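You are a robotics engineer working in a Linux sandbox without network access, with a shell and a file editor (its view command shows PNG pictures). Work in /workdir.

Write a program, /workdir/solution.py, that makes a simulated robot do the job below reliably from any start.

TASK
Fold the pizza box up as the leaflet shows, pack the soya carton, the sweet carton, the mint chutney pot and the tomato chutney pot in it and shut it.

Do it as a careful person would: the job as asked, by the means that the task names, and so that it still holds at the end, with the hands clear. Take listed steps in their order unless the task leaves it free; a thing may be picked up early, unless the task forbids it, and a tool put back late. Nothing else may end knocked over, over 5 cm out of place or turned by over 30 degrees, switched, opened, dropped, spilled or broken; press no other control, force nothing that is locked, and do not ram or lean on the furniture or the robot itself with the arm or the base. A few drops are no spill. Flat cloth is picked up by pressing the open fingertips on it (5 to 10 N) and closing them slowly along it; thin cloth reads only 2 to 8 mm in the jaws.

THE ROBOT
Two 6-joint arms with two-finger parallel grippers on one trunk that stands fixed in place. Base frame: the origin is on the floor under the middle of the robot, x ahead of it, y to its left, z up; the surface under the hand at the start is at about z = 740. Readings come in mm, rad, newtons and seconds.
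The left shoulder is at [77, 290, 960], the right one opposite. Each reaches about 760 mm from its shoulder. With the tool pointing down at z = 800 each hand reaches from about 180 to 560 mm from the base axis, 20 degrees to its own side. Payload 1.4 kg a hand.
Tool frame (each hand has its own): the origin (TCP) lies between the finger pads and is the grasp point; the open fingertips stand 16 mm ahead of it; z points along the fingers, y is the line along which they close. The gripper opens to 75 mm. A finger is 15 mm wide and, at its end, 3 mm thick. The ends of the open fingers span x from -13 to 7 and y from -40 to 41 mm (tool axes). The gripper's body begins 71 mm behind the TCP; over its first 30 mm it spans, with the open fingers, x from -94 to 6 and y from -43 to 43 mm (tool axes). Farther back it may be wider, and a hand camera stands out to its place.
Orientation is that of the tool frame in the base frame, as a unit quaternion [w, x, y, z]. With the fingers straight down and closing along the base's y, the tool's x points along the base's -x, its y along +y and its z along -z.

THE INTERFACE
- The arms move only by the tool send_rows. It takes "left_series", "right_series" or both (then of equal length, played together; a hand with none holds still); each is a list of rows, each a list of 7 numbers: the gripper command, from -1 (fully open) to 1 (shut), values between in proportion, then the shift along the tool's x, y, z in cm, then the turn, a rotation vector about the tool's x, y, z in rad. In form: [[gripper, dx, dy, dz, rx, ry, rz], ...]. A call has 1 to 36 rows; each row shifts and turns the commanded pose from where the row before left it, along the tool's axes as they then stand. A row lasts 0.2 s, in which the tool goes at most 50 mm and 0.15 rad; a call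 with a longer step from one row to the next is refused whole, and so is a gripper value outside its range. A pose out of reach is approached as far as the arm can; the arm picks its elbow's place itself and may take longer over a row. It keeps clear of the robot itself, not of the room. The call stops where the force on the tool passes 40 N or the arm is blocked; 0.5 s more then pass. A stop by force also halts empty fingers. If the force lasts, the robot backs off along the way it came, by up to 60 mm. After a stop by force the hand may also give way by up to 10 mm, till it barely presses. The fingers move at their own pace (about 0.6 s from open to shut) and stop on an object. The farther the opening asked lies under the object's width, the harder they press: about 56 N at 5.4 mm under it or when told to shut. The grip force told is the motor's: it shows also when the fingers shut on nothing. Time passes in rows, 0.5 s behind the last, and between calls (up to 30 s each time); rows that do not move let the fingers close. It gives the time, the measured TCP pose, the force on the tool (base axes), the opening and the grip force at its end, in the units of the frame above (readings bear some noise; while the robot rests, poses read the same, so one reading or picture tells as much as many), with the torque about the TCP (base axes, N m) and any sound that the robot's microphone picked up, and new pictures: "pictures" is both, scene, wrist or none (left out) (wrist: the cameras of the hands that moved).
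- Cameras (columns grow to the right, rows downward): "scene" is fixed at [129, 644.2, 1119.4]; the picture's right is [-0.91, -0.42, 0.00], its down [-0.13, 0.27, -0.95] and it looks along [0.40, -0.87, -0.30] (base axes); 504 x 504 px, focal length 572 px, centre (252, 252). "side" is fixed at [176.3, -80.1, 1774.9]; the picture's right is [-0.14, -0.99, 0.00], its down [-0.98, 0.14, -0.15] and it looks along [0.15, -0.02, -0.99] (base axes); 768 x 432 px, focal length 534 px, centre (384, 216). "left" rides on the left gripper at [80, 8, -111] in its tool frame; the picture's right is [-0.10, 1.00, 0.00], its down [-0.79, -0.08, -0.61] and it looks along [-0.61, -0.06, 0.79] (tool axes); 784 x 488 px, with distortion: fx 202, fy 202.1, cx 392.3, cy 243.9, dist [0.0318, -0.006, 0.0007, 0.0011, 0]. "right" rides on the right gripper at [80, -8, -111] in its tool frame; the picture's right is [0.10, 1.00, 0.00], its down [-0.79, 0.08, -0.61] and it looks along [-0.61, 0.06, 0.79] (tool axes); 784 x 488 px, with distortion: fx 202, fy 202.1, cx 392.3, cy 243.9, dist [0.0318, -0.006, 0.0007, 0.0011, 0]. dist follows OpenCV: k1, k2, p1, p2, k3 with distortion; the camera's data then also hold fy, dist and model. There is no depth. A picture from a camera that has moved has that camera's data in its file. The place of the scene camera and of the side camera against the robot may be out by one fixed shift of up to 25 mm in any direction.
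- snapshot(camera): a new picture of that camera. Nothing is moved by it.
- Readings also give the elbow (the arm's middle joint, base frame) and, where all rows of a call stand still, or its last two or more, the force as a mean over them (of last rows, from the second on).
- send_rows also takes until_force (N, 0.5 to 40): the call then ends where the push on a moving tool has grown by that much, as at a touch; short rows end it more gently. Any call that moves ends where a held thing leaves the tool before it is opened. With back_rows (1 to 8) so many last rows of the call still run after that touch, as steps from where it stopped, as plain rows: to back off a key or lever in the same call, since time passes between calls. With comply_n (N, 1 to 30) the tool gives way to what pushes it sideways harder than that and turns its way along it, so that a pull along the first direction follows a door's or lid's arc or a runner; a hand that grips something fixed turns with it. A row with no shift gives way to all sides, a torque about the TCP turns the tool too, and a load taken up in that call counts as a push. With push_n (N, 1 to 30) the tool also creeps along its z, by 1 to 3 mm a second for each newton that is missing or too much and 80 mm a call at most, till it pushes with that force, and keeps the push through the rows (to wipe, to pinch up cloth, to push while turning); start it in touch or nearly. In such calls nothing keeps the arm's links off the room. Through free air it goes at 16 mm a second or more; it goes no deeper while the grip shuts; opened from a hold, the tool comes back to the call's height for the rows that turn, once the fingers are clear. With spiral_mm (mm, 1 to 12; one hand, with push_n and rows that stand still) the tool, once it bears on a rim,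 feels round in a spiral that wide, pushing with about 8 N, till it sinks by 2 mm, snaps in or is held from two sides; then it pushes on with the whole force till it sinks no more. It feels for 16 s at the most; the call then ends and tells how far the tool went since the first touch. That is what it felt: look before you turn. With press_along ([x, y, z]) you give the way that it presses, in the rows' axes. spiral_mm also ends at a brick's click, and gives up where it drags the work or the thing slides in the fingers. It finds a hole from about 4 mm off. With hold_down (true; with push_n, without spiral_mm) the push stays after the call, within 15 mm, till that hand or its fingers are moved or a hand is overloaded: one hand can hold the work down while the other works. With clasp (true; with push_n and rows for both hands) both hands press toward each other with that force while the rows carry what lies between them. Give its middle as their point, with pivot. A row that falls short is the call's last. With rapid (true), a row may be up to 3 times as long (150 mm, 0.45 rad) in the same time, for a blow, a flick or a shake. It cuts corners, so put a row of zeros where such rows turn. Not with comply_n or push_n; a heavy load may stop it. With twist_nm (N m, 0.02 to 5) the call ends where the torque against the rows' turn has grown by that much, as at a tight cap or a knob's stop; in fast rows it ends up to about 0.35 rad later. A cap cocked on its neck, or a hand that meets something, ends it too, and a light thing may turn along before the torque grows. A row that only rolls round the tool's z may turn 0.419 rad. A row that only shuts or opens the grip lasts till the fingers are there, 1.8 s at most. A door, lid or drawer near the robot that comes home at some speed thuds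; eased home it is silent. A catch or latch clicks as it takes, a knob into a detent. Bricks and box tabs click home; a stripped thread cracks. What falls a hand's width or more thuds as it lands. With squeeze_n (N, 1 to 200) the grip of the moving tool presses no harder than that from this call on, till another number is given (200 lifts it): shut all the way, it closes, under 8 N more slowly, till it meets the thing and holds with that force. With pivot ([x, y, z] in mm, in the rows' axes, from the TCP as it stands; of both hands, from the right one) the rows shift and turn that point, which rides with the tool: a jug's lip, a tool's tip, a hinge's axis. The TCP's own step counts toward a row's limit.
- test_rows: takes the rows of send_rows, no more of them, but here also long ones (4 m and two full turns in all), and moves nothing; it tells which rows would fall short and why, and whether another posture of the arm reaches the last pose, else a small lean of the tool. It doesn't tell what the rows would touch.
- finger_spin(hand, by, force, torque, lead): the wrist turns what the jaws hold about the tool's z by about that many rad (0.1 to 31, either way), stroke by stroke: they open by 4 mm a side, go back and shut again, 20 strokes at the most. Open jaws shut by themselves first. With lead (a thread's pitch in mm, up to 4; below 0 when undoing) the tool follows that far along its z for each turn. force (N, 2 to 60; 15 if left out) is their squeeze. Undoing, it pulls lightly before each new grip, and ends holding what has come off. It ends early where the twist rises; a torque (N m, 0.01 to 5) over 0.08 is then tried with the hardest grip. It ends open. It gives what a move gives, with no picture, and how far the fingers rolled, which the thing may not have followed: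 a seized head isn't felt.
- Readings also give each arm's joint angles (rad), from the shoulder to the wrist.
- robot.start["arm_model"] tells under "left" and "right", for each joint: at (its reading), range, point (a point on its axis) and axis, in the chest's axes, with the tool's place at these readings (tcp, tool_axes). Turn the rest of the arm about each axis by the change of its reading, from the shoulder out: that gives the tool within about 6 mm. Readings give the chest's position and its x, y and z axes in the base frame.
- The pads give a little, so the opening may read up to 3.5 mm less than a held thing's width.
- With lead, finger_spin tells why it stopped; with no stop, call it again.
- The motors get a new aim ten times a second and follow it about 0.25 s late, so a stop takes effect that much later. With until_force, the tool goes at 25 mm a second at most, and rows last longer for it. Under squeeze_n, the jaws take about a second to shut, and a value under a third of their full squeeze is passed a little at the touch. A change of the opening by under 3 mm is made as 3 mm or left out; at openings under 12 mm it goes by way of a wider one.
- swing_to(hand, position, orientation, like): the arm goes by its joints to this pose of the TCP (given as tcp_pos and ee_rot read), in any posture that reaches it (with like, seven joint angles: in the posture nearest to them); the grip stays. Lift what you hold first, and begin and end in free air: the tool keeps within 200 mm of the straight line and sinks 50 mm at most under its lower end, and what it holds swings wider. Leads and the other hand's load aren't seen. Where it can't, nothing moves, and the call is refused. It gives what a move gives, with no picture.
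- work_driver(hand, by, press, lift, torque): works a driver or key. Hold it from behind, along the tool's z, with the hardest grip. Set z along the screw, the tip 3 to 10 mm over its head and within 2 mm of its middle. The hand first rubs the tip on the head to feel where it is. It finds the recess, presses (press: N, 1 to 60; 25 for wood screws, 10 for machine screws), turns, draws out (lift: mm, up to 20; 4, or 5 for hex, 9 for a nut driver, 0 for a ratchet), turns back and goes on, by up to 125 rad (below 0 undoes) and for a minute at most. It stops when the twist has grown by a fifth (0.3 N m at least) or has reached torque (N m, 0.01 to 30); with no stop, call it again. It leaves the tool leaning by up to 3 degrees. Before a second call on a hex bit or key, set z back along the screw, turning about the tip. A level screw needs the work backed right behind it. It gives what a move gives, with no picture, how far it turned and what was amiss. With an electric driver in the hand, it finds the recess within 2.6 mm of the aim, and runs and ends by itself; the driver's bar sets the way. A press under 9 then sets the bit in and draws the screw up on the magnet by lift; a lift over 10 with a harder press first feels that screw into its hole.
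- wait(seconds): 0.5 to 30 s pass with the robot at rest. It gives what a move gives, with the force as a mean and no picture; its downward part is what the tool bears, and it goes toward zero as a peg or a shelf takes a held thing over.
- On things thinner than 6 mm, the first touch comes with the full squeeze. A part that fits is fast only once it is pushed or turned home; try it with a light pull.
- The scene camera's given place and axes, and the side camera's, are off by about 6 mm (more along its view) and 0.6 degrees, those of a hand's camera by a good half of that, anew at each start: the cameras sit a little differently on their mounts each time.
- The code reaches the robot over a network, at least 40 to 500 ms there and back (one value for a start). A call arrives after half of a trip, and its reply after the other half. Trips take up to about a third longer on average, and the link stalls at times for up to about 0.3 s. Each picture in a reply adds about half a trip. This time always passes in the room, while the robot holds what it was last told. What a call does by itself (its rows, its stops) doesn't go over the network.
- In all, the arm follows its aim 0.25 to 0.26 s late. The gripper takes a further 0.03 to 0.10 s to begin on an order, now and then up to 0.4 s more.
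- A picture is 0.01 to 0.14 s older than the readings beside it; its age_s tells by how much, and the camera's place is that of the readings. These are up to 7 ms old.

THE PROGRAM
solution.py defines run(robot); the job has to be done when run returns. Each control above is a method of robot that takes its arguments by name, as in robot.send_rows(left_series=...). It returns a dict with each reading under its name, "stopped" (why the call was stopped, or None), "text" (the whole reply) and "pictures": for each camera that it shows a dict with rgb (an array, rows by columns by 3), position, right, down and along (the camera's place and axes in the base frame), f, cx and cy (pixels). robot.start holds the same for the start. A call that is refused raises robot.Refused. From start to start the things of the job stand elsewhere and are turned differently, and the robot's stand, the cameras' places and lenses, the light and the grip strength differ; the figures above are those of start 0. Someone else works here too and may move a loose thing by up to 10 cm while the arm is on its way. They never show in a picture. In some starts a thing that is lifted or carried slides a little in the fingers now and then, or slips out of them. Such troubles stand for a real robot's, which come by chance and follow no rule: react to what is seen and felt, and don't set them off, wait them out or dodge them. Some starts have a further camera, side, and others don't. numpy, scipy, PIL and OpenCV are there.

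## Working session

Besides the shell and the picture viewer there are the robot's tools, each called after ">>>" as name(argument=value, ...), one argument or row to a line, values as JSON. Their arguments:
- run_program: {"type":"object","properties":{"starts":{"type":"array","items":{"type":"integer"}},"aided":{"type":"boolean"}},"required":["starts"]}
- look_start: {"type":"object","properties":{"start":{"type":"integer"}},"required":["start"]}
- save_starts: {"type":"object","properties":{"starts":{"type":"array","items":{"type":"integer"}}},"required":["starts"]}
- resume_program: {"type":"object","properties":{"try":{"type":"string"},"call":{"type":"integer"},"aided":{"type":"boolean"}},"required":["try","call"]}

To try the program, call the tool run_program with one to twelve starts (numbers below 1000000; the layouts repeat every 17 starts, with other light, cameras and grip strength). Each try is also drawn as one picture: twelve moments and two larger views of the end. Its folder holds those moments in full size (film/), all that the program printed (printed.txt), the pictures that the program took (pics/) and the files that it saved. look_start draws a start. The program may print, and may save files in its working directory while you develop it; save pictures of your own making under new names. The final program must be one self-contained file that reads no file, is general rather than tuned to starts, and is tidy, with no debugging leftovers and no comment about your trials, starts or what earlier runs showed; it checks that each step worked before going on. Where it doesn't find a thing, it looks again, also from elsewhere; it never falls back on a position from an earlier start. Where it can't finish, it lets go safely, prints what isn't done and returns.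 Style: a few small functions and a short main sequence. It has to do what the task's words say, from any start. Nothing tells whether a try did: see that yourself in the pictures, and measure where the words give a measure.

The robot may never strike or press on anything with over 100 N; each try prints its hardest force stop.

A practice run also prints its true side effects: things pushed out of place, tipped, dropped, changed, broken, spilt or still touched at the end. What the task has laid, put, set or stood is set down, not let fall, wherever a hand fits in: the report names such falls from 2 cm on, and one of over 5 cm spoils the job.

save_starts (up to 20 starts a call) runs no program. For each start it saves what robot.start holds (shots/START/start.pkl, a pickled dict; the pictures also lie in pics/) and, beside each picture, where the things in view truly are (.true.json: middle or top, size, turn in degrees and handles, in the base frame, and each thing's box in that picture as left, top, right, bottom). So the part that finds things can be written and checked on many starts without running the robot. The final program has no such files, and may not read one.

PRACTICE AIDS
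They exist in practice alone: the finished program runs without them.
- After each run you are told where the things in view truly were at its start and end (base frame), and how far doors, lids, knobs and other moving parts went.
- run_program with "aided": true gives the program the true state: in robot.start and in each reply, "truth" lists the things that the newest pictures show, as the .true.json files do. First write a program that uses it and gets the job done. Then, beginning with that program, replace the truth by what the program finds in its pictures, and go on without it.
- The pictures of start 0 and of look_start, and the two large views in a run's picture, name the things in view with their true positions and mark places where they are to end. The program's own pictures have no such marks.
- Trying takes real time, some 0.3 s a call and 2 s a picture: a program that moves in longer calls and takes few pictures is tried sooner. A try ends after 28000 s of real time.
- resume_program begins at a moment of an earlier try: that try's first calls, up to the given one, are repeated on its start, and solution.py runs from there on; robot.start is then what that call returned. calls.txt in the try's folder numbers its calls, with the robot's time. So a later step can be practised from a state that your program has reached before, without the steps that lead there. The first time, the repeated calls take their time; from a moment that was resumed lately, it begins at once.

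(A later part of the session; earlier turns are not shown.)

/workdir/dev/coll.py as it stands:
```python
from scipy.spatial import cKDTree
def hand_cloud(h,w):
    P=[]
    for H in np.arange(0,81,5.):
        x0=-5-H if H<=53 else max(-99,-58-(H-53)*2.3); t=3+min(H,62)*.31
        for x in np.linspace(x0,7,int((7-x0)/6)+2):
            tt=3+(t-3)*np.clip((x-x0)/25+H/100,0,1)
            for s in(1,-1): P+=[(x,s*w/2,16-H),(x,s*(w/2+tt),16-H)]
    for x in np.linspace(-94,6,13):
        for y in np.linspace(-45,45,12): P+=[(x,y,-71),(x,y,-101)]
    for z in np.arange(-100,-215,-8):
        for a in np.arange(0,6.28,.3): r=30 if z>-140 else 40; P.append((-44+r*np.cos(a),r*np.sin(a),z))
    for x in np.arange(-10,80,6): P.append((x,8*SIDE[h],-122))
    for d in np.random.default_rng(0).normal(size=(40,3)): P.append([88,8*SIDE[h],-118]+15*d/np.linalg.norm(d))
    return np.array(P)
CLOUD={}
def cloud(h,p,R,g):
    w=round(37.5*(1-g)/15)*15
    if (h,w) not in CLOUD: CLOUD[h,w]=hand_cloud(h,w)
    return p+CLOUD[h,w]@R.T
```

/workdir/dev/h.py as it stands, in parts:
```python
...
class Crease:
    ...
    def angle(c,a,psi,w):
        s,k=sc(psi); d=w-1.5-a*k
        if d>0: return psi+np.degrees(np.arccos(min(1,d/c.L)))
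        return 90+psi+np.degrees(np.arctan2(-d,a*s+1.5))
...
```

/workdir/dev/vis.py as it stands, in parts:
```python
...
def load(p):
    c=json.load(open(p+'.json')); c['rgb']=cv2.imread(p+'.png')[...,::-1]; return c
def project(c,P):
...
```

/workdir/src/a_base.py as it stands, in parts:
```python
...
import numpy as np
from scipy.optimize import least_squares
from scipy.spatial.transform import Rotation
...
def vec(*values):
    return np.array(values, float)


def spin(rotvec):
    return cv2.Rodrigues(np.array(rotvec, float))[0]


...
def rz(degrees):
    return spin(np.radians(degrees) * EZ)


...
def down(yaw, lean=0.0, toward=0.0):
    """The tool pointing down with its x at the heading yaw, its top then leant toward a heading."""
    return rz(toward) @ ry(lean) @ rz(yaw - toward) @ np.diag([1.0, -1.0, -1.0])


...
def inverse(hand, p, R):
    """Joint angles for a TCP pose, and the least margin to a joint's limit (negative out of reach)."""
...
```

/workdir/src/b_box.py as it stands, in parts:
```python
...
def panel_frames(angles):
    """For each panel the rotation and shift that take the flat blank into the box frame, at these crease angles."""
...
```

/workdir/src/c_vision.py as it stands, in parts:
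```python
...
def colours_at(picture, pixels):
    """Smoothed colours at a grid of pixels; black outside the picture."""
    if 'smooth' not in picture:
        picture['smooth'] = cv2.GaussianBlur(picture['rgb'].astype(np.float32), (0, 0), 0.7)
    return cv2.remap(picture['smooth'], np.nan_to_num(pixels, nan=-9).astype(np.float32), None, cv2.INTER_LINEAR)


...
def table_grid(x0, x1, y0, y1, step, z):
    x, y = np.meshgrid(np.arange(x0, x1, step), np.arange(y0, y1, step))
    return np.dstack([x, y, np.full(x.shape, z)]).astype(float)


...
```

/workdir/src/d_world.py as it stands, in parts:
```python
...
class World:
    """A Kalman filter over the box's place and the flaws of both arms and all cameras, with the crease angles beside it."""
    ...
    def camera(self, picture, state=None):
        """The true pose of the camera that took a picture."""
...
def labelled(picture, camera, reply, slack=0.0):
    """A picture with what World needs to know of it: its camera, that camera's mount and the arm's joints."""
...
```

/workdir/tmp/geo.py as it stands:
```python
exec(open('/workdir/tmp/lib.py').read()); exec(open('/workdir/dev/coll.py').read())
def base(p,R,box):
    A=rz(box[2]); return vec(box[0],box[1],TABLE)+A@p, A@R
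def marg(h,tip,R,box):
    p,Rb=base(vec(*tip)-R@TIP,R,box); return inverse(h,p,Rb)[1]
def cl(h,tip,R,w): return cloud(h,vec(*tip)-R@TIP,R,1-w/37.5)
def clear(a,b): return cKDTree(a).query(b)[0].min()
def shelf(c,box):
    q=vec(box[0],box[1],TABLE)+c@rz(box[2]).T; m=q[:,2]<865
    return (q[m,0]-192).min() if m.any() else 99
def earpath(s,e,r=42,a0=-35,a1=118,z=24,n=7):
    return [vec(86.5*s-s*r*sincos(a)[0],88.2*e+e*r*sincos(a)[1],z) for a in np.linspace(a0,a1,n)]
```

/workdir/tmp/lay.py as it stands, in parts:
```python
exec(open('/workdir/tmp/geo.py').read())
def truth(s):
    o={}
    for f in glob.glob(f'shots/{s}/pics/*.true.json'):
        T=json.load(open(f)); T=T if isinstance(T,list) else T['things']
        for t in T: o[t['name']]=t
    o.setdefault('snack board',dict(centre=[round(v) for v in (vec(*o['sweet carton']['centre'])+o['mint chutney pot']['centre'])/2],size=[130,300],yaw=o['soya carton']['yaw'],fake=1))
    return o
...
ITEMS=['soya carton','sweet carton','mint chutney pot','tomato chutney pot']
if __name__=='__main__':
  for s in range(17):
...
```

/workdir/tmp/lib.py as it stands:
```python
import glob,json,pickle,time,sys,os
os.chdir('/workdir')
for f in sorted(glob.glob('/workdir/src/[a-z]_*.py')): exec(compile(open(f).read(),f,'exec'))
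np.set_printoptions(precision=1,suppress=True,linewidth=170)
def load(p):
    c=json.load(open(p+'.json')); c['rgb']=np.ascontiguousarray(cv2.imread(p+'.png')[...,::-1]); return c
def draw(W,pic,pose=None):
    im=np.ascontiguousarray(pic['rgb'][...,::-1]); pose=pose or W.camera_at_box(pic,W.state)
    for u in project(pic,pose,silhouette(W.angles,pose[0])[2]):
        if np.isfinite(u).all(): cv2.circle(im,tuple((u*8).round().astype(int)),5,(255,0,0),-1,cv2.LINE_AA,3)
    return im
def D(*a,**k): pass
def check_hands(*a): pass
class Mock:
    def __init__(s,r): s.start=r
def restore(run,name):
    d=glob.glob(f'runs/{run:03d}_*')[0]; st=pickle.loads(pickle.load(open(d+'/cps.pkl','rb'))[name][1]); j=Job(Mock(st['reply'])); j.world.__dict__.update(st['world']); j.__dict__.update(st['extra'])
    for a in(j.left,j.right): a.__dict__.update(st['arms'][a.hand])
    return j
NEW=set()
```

View /workdir/tmp/a.png

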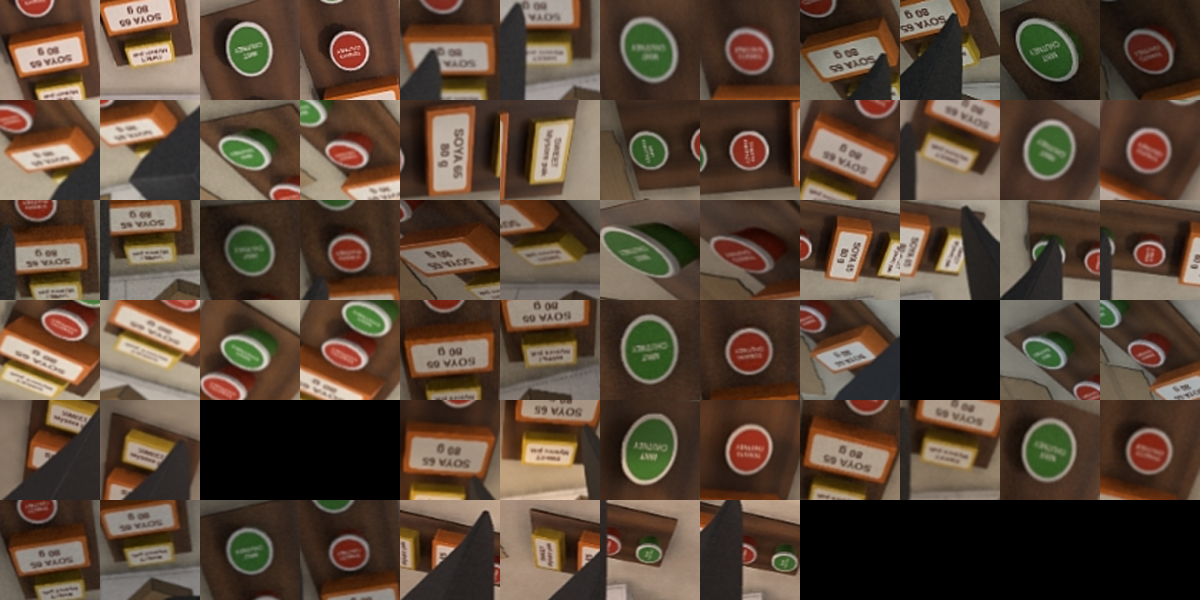

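```bash
cd /workdir && cat > tmp/reach.py <<'E'
exec(open('/workdir/tmp/geo.py').read())
def rx(d): return spin(np.radians(d)*EX)
def on_panel(name,x,y,z,**angles):
    R,t=(part[list(PANELS).index(name)] for part in panel_frames([angles.get(c,0) for c in CREASES]))
    return R@vec(x,y,z)+t
def score(h,tip,R,w,box):
    p,Rb=base(vec(*tip)-R@TIP,R,box); q,m=inverse(h,p,Rb)
    jm=min((q-LIMITS[:,0])[[0,1,3,4,5]].min(),(LIMITS[:,1]-q).min()); b=q[2]-.2402
    sp=516.3-np.sqrt(264**2+252.3**2+2*264*252.3*np.cos(b)) if b>1e-6 else m*20
    c=p+(HAND_CORNERS+np.sign(HAND_CORNERS)*w/2*EY)@Rb.T; sh=min([99,*(c[c[:,2]<865,0]-192)])
    v=(jm/.1,sp/15,1+sh/8); return min(v),'jrs'[np.argmin(v)]
def strad(foot,out,senses=(1,-1)):
    return [[('right',vec(*foot,z)+down(out+90*s,-l,out)@(s*w/2*EY),down(out+90*s,-l,out),w) for l,z,w in((0,2,75),(0,62,75),(30,2,60))] for s in senses]
def sweep(h,side,end):
    R = down(0, 22, 45 * end) if side < 0 else down(0, 18, 90 * end)
    way=[vec(side * (86.5 - 46 * s), end * (88.2 + 46 * c), 27) for s, c in map(sincos, (-50,0,90,160))]
    return [[(h,p,R,0) for p in way+[way[0]+45*EZ]]]
def front(x,tab,f): return [[('left',vec(x,y,z)+(R:=rx(l)@down(0,np.interp(y,(-160,-80),(0,5))))@(f*w/2*EY),R,w) for y,z,l,w,*_ in tab]]
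one=lambda h,p,R,w=0:[[(h,p,R,w)]]
PH={'sides':[strad((66,0),0),strad((-66,0),180)],
'bears':[one('left',(87*s,-70,z),down(-90,35,-90),45) for s in(1,-1) for z in(10,72)]+[sweep('right',s,1) for s in(1,-1)],
'fears':[one('right',(87*s,50,z),down(90,25,90),45) for s in(1,-1) for z in(10,72)]+[sweep('left',s,-1) for s in(1,-1)],
'front':[strad((0,-130),-90),one('right',(28,50,2),down(90,25,90),75),front(20,RAISE[::2],-1),front(60,ROLL[1::2],1)],
'tabs':[one('left',(55,-88,22),down(0,-25),10)],
'wings':[strad((54,243),0),strad((-54,243),180),strad((0,286),90)],
'lid':[one('right',on_panel('wing+',106,275,0,back=b,**{'wing+':85}),down(90,5,0),20) for b in(0,45,90)]+[one('left',(15,-76,50),rx(18)@down(0,10)),one('left',(15,-30,2),rx(30)@down(0,10))]}
def phase(n,box): return min(max(min(score(*a,box) for a in alt) for alt in g) for g in PH[n])
if __name__=='__main__':
  for yaw in (165,180,195,210):
    print('yaw',yaw,'   '+'   '.join(f'{n:13s}' for n in PH),' x=330..430/20')
    for y in range(-60,-321,-30):
        print(f'{y:6d}     ','   '.join(' '.join((lambda s:s[1] if s[0]<0 else str(min(9,int(s[0]*2))))(phase(n,(x,y,yaw))) for x in range(330,431,20))+'  ' for n in PH))
E
python3 tmp/reach.py
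```

```text
yaw 165    sides           bears           fears           front           tabs            wings           lid            x=330..430/20
   -60      s 0 4 2 r r     s s 4 3 0 r     s 3 4 1 r r     0 2 1 r r r     4 2 0 j j j     s s s s 2 7     s s s 2 7 7  
   -90      s 0 5 4 1 r     s s 3 1 r r     s 3 2 0 r r     0 1 0 j j j     2 0 j j j r     s s s s 2 7     s s s 2 7 7  
  -120      s 0 5 5 3 0     s s 2 r r r     s 2 0 r r r     0 3 1 r j j     j j j r r r     s s s s 2 7     s s s 2 7 7  
  -150      s 0 5 7 4 2     s s r r r r     s 0 r r r r     0 5 3 1 r r     j j r r r r     s s s s 2 7     s s s 2 7 5  
  -180      s 0 5 8 6 3     s r r r r r     s r r r r r     0 5 6 4 1 r     r r r r r r     s s s s 2 7     s s s 2 4 2  
  -210      s 0 5 9 6 4     s r r r r r     r r r r r r     0 4 3 1 0 r     r r r r r r     s s s s 2 7     s s s 2 1 0  
  -240      s 0 5 9 7 5     s r r r r r     r r r r r r     0 1 0 r r r     r r r r r r     s s s s 2 6     s s s 0 r r  
  -270      s 0 5 9 8 5     r r r r r r     r r r r r r     r r r r r r     r r r r r r     s s s s 2 4     s s s r r r  
  -300      s 0 5 9 8 7     r r r r r r     r r r r r r     r r r r r r     r r r r r r     s s s s 1 4     s s r r r r  
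yaw 180    sides           bears           fears           front           tabs            wings           lid            x=330..430/20
   -60      s s 3 1 0 1     2 7 9 9 7 5     2 7 9 8 6 3     s s r r j j     8 6 5 3 0 j     s 2 7 9 7 6     2 7 8 8 8 8  
   -90      s s 4 3 1 2     2 7 9 8 6 3     2 7 9 7 4 2     s s 1 r r r     6 5 3 1 j j     s 2 7 9 7 6     2 7 7 7 8 8  
  -120      s s 4 5 3 3     2 7 8 6 4 2     2 7 7 5 3 0     s s 3 2 0 r     5 3 1 j j r     s 2 7 8 7 6     2 4 5 5 5 6  
  -150      s s 4 6 4 4     2 7 6 4 2 0     2 7 5 3 1 r     s s 3 4 2 0     3 0 j j r r     s 2 7 8 7 6     0 1 2 3 3 3  
  -180      s s 4 8 6 6     2 6 4 2 0 r     2 4 3 1 r r     s s 3 6 4 2     j j r r r r     s 2 7 7 6 5     j j 0 0 1 1  
  -210      s s 4 9 7 6     2 4 2 0 r r     2 1 0 r r r     s s 3 3 1 r     r r r r r r     s 2 7 7 5 4     j j j j j 0  
  -240      s s 4 9 8 6     2 1 r r r r     0 r r r r r     s s 1 r r r     r r r r r r     s 2 7 6 3 3     j j j j j j  
  -270      s s 4 9 8 6     0 r r r r r     r r r r r r     s s r r r r     r r r r r r     s 2 6 4 2 2     j j j j j j  
  -300      s s 4 9 8 6     r r r r r r     r r r r r r     s r r r r r     r r r r r r     s 2 4 2 0 0     j j j j j r  
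yaw 195    sides           bears           fears           front           tabs            wings           lid            x=330..430/20
   -60      s 0 2 4 1 r     s 1 6 6 3 1     s s 4 7 4 2     s s s r r r     9 9 9 7 6 4     8 7 6 6 4 1     s 3 3 3 3 4  
   -90      s 0 3 5 3 1     s 1 6 6 4 1     s s 4 8 6 3     s s s 2 1 r     9 9 8 6 4 2     8 7 6 5 4 1     s 1 1 1 2 2  
  -120      s 0 5 6 4 2     s 1 6 7 4 1     s s 4 9 6 4     s s s 3 3 2     9 8 6 4 2 j     8 7 6 4 3 2     s j j j 0 0  
  -150      s 0 5 8 6 3     s 1 6 7 4 2     s s 4 7 5 3     s s s 3 6 4     7 5 3 1 j r     8 7 5 3 3 1     j j j j j j  
  -180      s 0 5 8 7 4     s 1 6 7 4 1     s s 4 4 3 1     s s s 3 5 3     4 2 0 j r r     8 7 4 2 1 r     j j j j j j  
  -210      s 0 5 9 7 5     s 1 6 6 4 1     s s 2 1 0 r     s s s 3 1 0     1 j r r r r     8 5 3 1 0 r     j j j j j j  
  -240      s 0 5 9 8 6     s 1 5 3 1 r     s j 0 r r r     s s s r r r     r r r r r r     6 4 2 r r r     j j j j j j  
  -270      s 0 5 9 8 7     s 1 2 0 r r     s j r r r r     s s r r r r     r r r r r r     5 2 0 r r r     j j j j j j  
  -300      s 0 5 9 8 7     s 1 r r r r     j j r r r r     s s r r r r     r r r r r r     3 1 r r j j     j j j j j j  
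yaw 210    sides           bears           fears           front           tabs            wings           lid            x=330..430/20
   -60      s 4 4 2 0 r     s s 0 0 r r     s s s 3 1 r     s s s s 2 0     9 9 9 9 9 8     4 3 2 r r r     s j j j j j  
   -90      s 4 6 4 1 r     s s 0 1 r r     s s s 3 2 j     s s s s 3 3     9 9 9 9 8 6     4 2 1 r r r     j j j j j j  
  -120      s 4 8 6 3 1     s s 0 2 r r     s s s 2 2 0     s s s s 3 3     9 9 9 8 6 4     4 1 0 r r r     j j j j j j  
  -150      s 4 8 7 5 3     s s 0 2 r r     s s s 0 0 0     s s s s 1 1     9 9 7 5 3 1     4 1 j r r j     j j j j j j  
  -180      s 4 9 8 7 5     s s 0 2 r r     s s s j j j     s s s s 0 0     8 6 5 3 1 r     3 0 r r r j     j j j j j j  
  -210      s 4 9 9 7 6     s s 0 2 r r     s s j j j j     s s s s j j     5 3 2 0 r r     2 0 r r j r     j j j j j j  
  -240      s 4 9 9 7 5     s s 0 2 r r     s s j j j j     s s s j j r     2 0 r r r r     1 r r j j r     j j j j j j  
  -270      s 4 9 9 8 5     s s 0 1 r r     s j j j j j     s s s j r r     r r r r r r     0 r r j j r     j j j j j j  
  -300      s 4 9 9 8 5     s s 0 0 r r     s j j j j j     s s r r r r     r r r r r r     r r r j j r     j j j j j j  
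```

```bash
cd /workdir && python3 - <<'E'
import cv2,numpy as np,glob
I=[cv2.resize(cv2.imread(f),(600,int(600*cv2.imread(f).shape[0]/cv2.imread(f).shape[1]))) for f in sorted(glob.glob('shots/9/pics/*.png'))]
I=[cv2.copyMakeBorder(i[:450],0,max(0,450-i.shape[0]),0,0,0) for i in I]
while len(I)<4: I.append(I[0]*0)
cv2.imwrite('tmp/a.png',np.vstack([np.hstack(I[:2]),np.hstack(I[2:])]))
E
python3 -c "
exec(open('tmp/lay.py').read().split('if __name')[0])
for s in (9,0,7,13): print(s,[(f[-18:-10],len(json.load(open(f))['things'])) for f in glob.glob(f'shots/{s}/pics/*.true.json')])
print(truth(9)['towel'])"
```

```text
9 [('000_side', 16), ('00_scene', 16), ('00_right', 16), ('000_left', 16)]
0 [('000_side', 16), ('00_scene', 16), ('00_right', 16), ('000_left', 16)]
7 [('000_side', 16), ('00_scene', 16), ('00_right', 16), ('000_left', 16)]
13 [('000_side', 16), ('00_scene', 16), ('00_right', 16), ('000_left', 16)]
{'name': 'towel', 'centre': [306.0, -610.0, 763.0], 'corners': [[234.0, -567.0, 756.0], [273.0, -729.0, 741.0], [424.0, -538.0, 741.0], [347.0, -510.0, 743.0]], 'top_z': 808.0, 'own_corners': [[336.0, -664.0, 741.0], [261.0, -698.0, 741.0], [269.0, -690.0, 750.0], [413.0, -551.0, 741.0]], 'lies_open': 0.23}
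```

View /workdir/tmp/a.png

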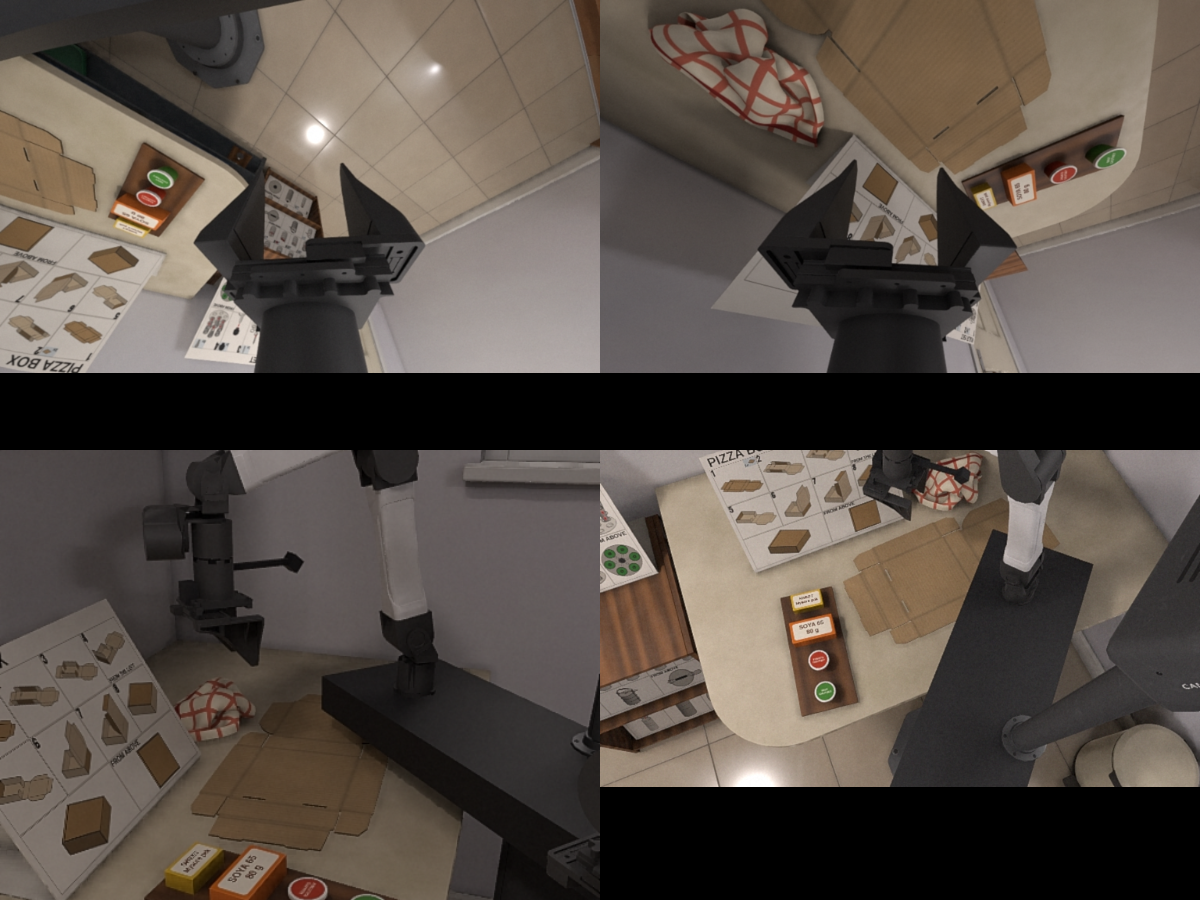

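```bash
cd /workdir && cat > tmp/it2.py <<'E'
exec(open('/workdir/tmp/lay.py').read().split('if __name')[0])
j=restore(70,'end'); W=j.world; log=pickle.load(open('runs/070_start13/log.pkl','rb'))
f=sorted(glob.glob('runs/070_start13/pics/*right.png'))[-1]; pic=labelled(load(f[:-4]),'right',log[-1]['r']); T=truth(13)
out=[]
for n in ITEMS:
    t=T[n]; g=table_grid(-64,64,-44,44,.4,0)@rz(t['yaw']).T+vec(t['centre'][0]-4,t['centre'][1]-2,t['foot_top_z'][1])
    out.append(colours_at(pic,project(pic,W.camera(pic),g)))
st=pickle.load(open('shots/9/start.pkl','rb')); pic=labelled(st['pictures']['side'],'side',st); T=truth(9); W=World()
for n in ITEMS:
    t=T[n]; g=table_grid(-64,64,-44,44,.4,0)@rz(t['yaw']).T+vec(t['centre'][0],t['centre'][1],t['foot_top_z'][1])
    out.append(colours_at(pic,project(pic,W.camera(pic),g)))
im=np.vstack([np.hstack(out[:4]),np.hstack(out[4:])])[...,::-1].astype(np.uint8)
# chroma scatter
sc=np.full((400,1280,3),40,np.uint8)
for s in range(17):
    for k,cam in enumerate(('left','right')):
        I=cv2.GaussianBlur(cv2.imread(f'shots/{s}/pics/000_{cam}.png').astype(np.float32),(0,0),.7)
        for t in json.load(open(f'shots/{s}/pics/000_{cam}.true.json'))['things']:
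            if t['name'] in ITEMS and 'box' in t:
                l,tp,r,b=t['box']; c=I[max(tp,0):b,max(l,0):r].reshape(-1,3)[::2]; a=np.log((c[:,2]+4)/(c[:,1]+4)); bb=np.log((c[:,1]+4)/(c[:,0]+4))
                u=np.clip(200+a*200,0,639).astype(int)+640*k; v=np.clip(350-bb*200,0,399).astype(int); sc[v,u]=np.clip(c*1.3,0,255)
for k in (0,640):
    for u in range(0,640,100): sc[::4,k+u]=150
for v in range(50,400,100): sc[v,::4]=150
cv2.imwrite('tmp/a.png',np.vstack([im,sc]))
E
python3 tmp/it2.py
```

```text
(no output)
```

View /workdir/tmp/a.png

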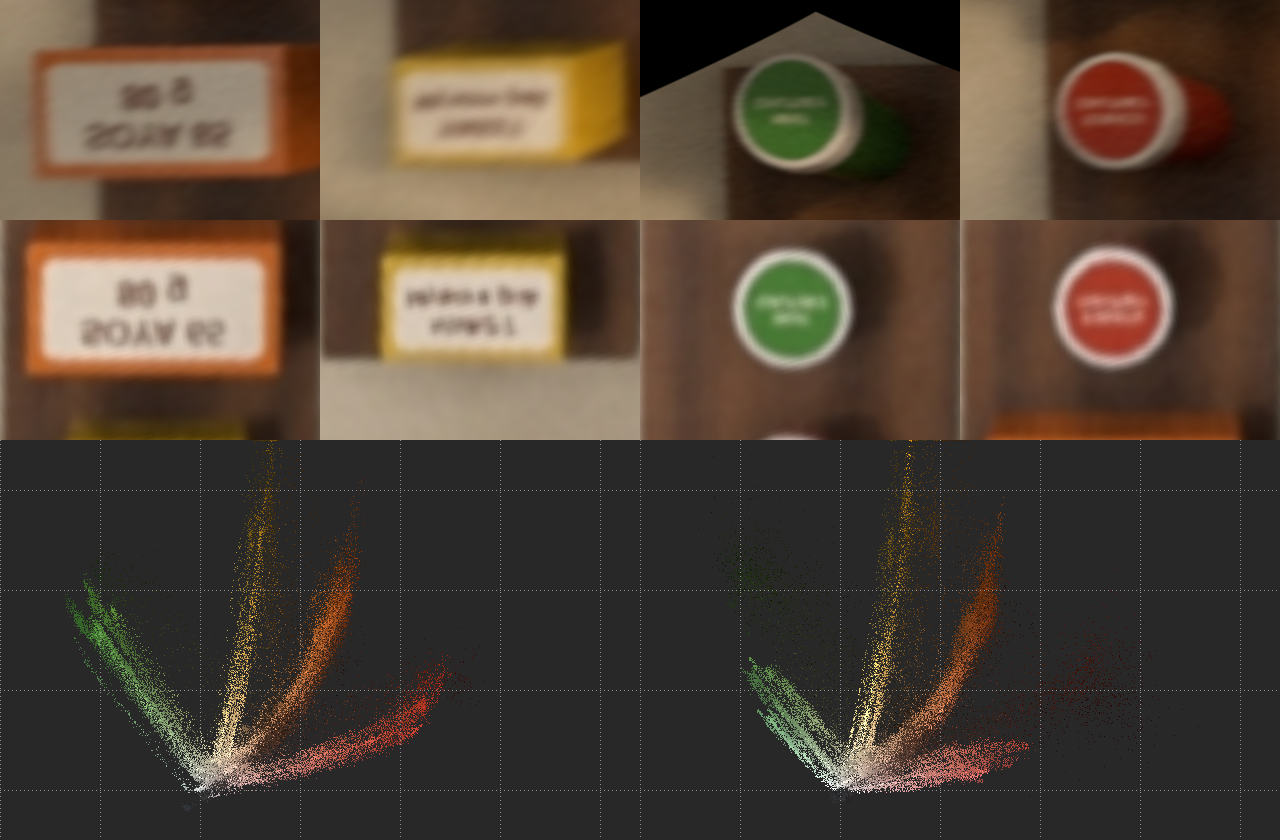

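```bash
cd /workdir && cat > src/i_items.py <<'E'


# ---------------------------------------------------------------- finding the snacks

BOARD = 8.0                 # the thickness of the board on which the snacks are served


class Snack(NamedTuple):
    """A carton has a white label in a coloured border, a pot a coloured disc in a white rim; label holds their half sizes."""
    name: str
    size: tuple
    label: tuple
    hues: tuple
    place: tuple            # x, y and the heading of the hand in the box frame

    @property
    def round(self):
        return self.size[0] == self.size[1]

    def outline(self, grow=0.0):
        a, b = vec(*self.label) + grow
        if self.round:
            return a * vec(*[(c, s, 0) for s, c in map(sincos, range(0, 360, 9))])
        corners = vec((a, b, 0), (-a, b, 0), (-a, -b, 0), (a, -b, 0))
        return np.vstack([np.linspace(p, q, 10, endpoint=False) for p, q in zip(corners, np.roll(corners, -1, 0))])


SNACKS = (Snack('soya carton', (100, 52, 32), (44.5, 20.5), (40, 67), (-43, 25, -90)),
          Snack('sweet carton', (72, 42, 24), (31.8, 16.8), (68, 95), (32, 46, 0)),
          Snack('mint chutney pot', (46, 46, 30), (20, 20), (105, 155), (3, -45, -80)),
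          Snack('tomato chutney pot', (46, 46, 30), (20, 20), (-5, 32), (45, -9, -110)))


def colour_share(colours, hues):
    """How fully, from 0 to 1, colours are of a hue."""
    red, green, blue = np.moveaxis(np.log(colours + 4), -1, 0)
    chroma = red - green - 0.05 + 1j * (green - blue - 0.08)
    hue = np.degrees(np.angle(chroma))
    return (((hue > hues[0]) & (hue < hues[1])) * np.clip(2 * np.abs(chroma) - 0.5, 0, 1)).astype(np.float32)


def spot(snack, picture, camera, around, radius):
    """The middle of a snack's top and its heading, near a point that lies at the top's height; None if it isn't there."""
    step, half = 1.5, 38
    grid = table_grid(-radius - 60, radius + 60, -radius - 60, radius + 60, step, 0) + around
    share, best = colour_share(colours_at(picture, project(picture, camera, grid)), snack.hues), (0,)
    for yaw in [0] if snack.round else range(0, 180, 5):
        label, top = (cv2.fillPoly(np.zeros((2 * half + 1,) * 2, np.float32),
                                   [np.round(((snack.outline(grow) @ rz(-yaw))[:, :2] / step + half) * 16).astype(np.int32)], 1, shift=4)
                      for grow in (-0.7, 3.3))
        pattern = ((top - label) / (top - label).sum() - label / label.sum()) * (-1 if snack.round else 1)
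        _, score, _, (column, row) = cv2.minMaxLoc(cv2.matchTemplate(share, pattern, cv2.TM_CCORR))
        best = max(best, (score, *grid[row + half, column + half], yaw))
    SCORE[0] = best[0]  #dev
    return vec(*best[1:]) if best[0] > 0.25 else None


def fit_top(snack, picture, camera, found):
    """Refines what spot found on the label's edge, whose size also tells the height."""
    def cost(change):
        middle = found[:3] + vec(*change[:2], 0) + change[2] * (found[:3] - camera[0]) / (found[2] - camera[0][2])
        rings = vec(snack.outline(1.6), snack.outline(-1.6)) @ rz(-found[3] - change[3]) + middle
        outside, inside = colours_at(picture, project(picture, camera, rings))[..., 2].mean(1)
        return (inside - outside if snack.round else outside - inside), vec(*middle, found[3] + change[3])

    simplex = np.vstack([np.zeros(4), np.diag([1.0, 1.0, 4.0, 2.0])])
    return cost(minimize(lambda change: cost(change)[0], np.zeros(4), method='Nelder-Mead',
                         options=dict(initial_simplex=simplex, xatol=0.05, fatol=0.02)).x)[1]


SCORE = [0]  #dev
E
sed -i 's/from scipy.optimize import least_squares/from scipy.optimize import least_squares, minimize/' src/a_base.py
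cat > tmp/it3.py <<'E'
exec(open('/workdir/tmp/lay.py').read().split('if __name')[0])
for s in range(17):
    st=pickle.load(open(f'shots/{s}/start.pkl','rb')); T=truth(s); W=World(); o=''; t0=time.time()
    for cam in ('left','side'):
        if cam not in st['pictures']: continue
        pic=labelled(st['pictures'][cam],cam,st); C=W.camera(pic); o+=' |'
        for k in SNACKS:
            f=spot(k,pic,C,vec(400,160,748+k.size[2]),340); t=T[k.name]
            o+=' %.2f'%SCORE[0]+('(  -)' if f is None else '(%3.0f)'%np.linalg.norm(f[:2]-t['centre'][:2]))
    print(s,o,'%.1fs'%(time.time()-t0))
E
python3 tmp/it3.py
```

```text
0  | 0.88( 20) 0.47( 26) 0.75( 16) 0.80( 18) | 0.43(  8) 0.56(  8) 0.68(  9) 0.72(  9) 1.9s
1  | 0.51(  8) 0.33( 11) 0.73(  6) 0.72(  8) | 0.50( 12) 0.69( 13) 0.75( 14) 0.81( 13) 1.8s
2  | 0.74(  8) 0.27( 20) 0.82(  9) 0.75(  8) | 0.26( 18) 0.18(  -) 0.34( 20) 0.68( 21) 2.0s
3  | 0.45( 19) 0.21(  -) 0.70( 41) 0.74( 33) | 0.44( 11) 0.45( 11) 0.63( 15) 0.69( 16) 2.0s
4  | 0.52( 29) 0.45( 32) 0.72( 28) 0.79( 29) | 0.42( 15) 0.58( 14) 0.73( 11) 0.07(  -) 2.0s
5  | 0.51(  8) 0.43( 11) 0.70( 13) 0.80( 12) | 0.36(  8) 0.41(  6) 0.39( 12) 0.64(  9) 1.9s
6  | 0.54( 11) 0.43( 18) 0.74(  5) 0.77(  8) | 0.68(  2) 0.65(  3) 0.71(  4) 0.76(  2) 1.9s
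7  | 0.59( 28) 0.44( 38) 0.58( 29) 0.72( 26) | 0.80( 11) 0.73( 11) 0.73( 12) 0.73( 11) 2.2s
8  | 0.49(  8) 0.37(  8) 0.11(  -) 0.74(  9) | 0.42( 20) 0.40( 18) 0.68( 17) 0.73( 16) 2.1s
9  | 0.46( 27) 0.37( 33) 0.73( 21) 0.72( 26) | 0.63(  9) 0.52( 10) 0.66(  9) 0.72(  9) 1.5s
10  | 0.92( 23) 0.50( 33) 0.79( 12) 0.79( 17) | 0.39( 16) 0.59( 16) 0.54( 12) 0.37( 13) 1.2s
11  | 0.40( 29) 0.02(  -) 0.58( 24) 0.59( 24) | 0.50( 14) 0.57( 12) 0.56(  9) 0.68( 11) 1.2s
12  | 0.31( 48) 0.41( 12) 0.00(  -) 0.20(  -) | 0.18(  -) 0.32( 13) 0.28( 11) 0.34( 12) 1.4s
13  | 0.85(  2) 0.56(  3) 0.76(  3) 0.83(  2) | 0.51( 98) 0.36( 16) 0.00(  -) 0.66(  9) 1.6s
14  | 0.71(  7) 0.49(  9) 0.74(  5) 0.81(  5) | 0.25( 41) 0.30(  8) 0.39( 10) 0.31( 10) 1.6s
15  | 0.56( 10) 0.41( 14) 0.71(  6) 0.76(  8) | 0.55( 16) 0.63( 16) 0.65( 16) 0.70( 16) 1.9s
16  | 0.33( 48) 0.45( 40) 0.51( 35) 0.40( 71) | 0.79( 16) 0.67( 15) 0.67( 14) 0.84( 15) 1.9s
```

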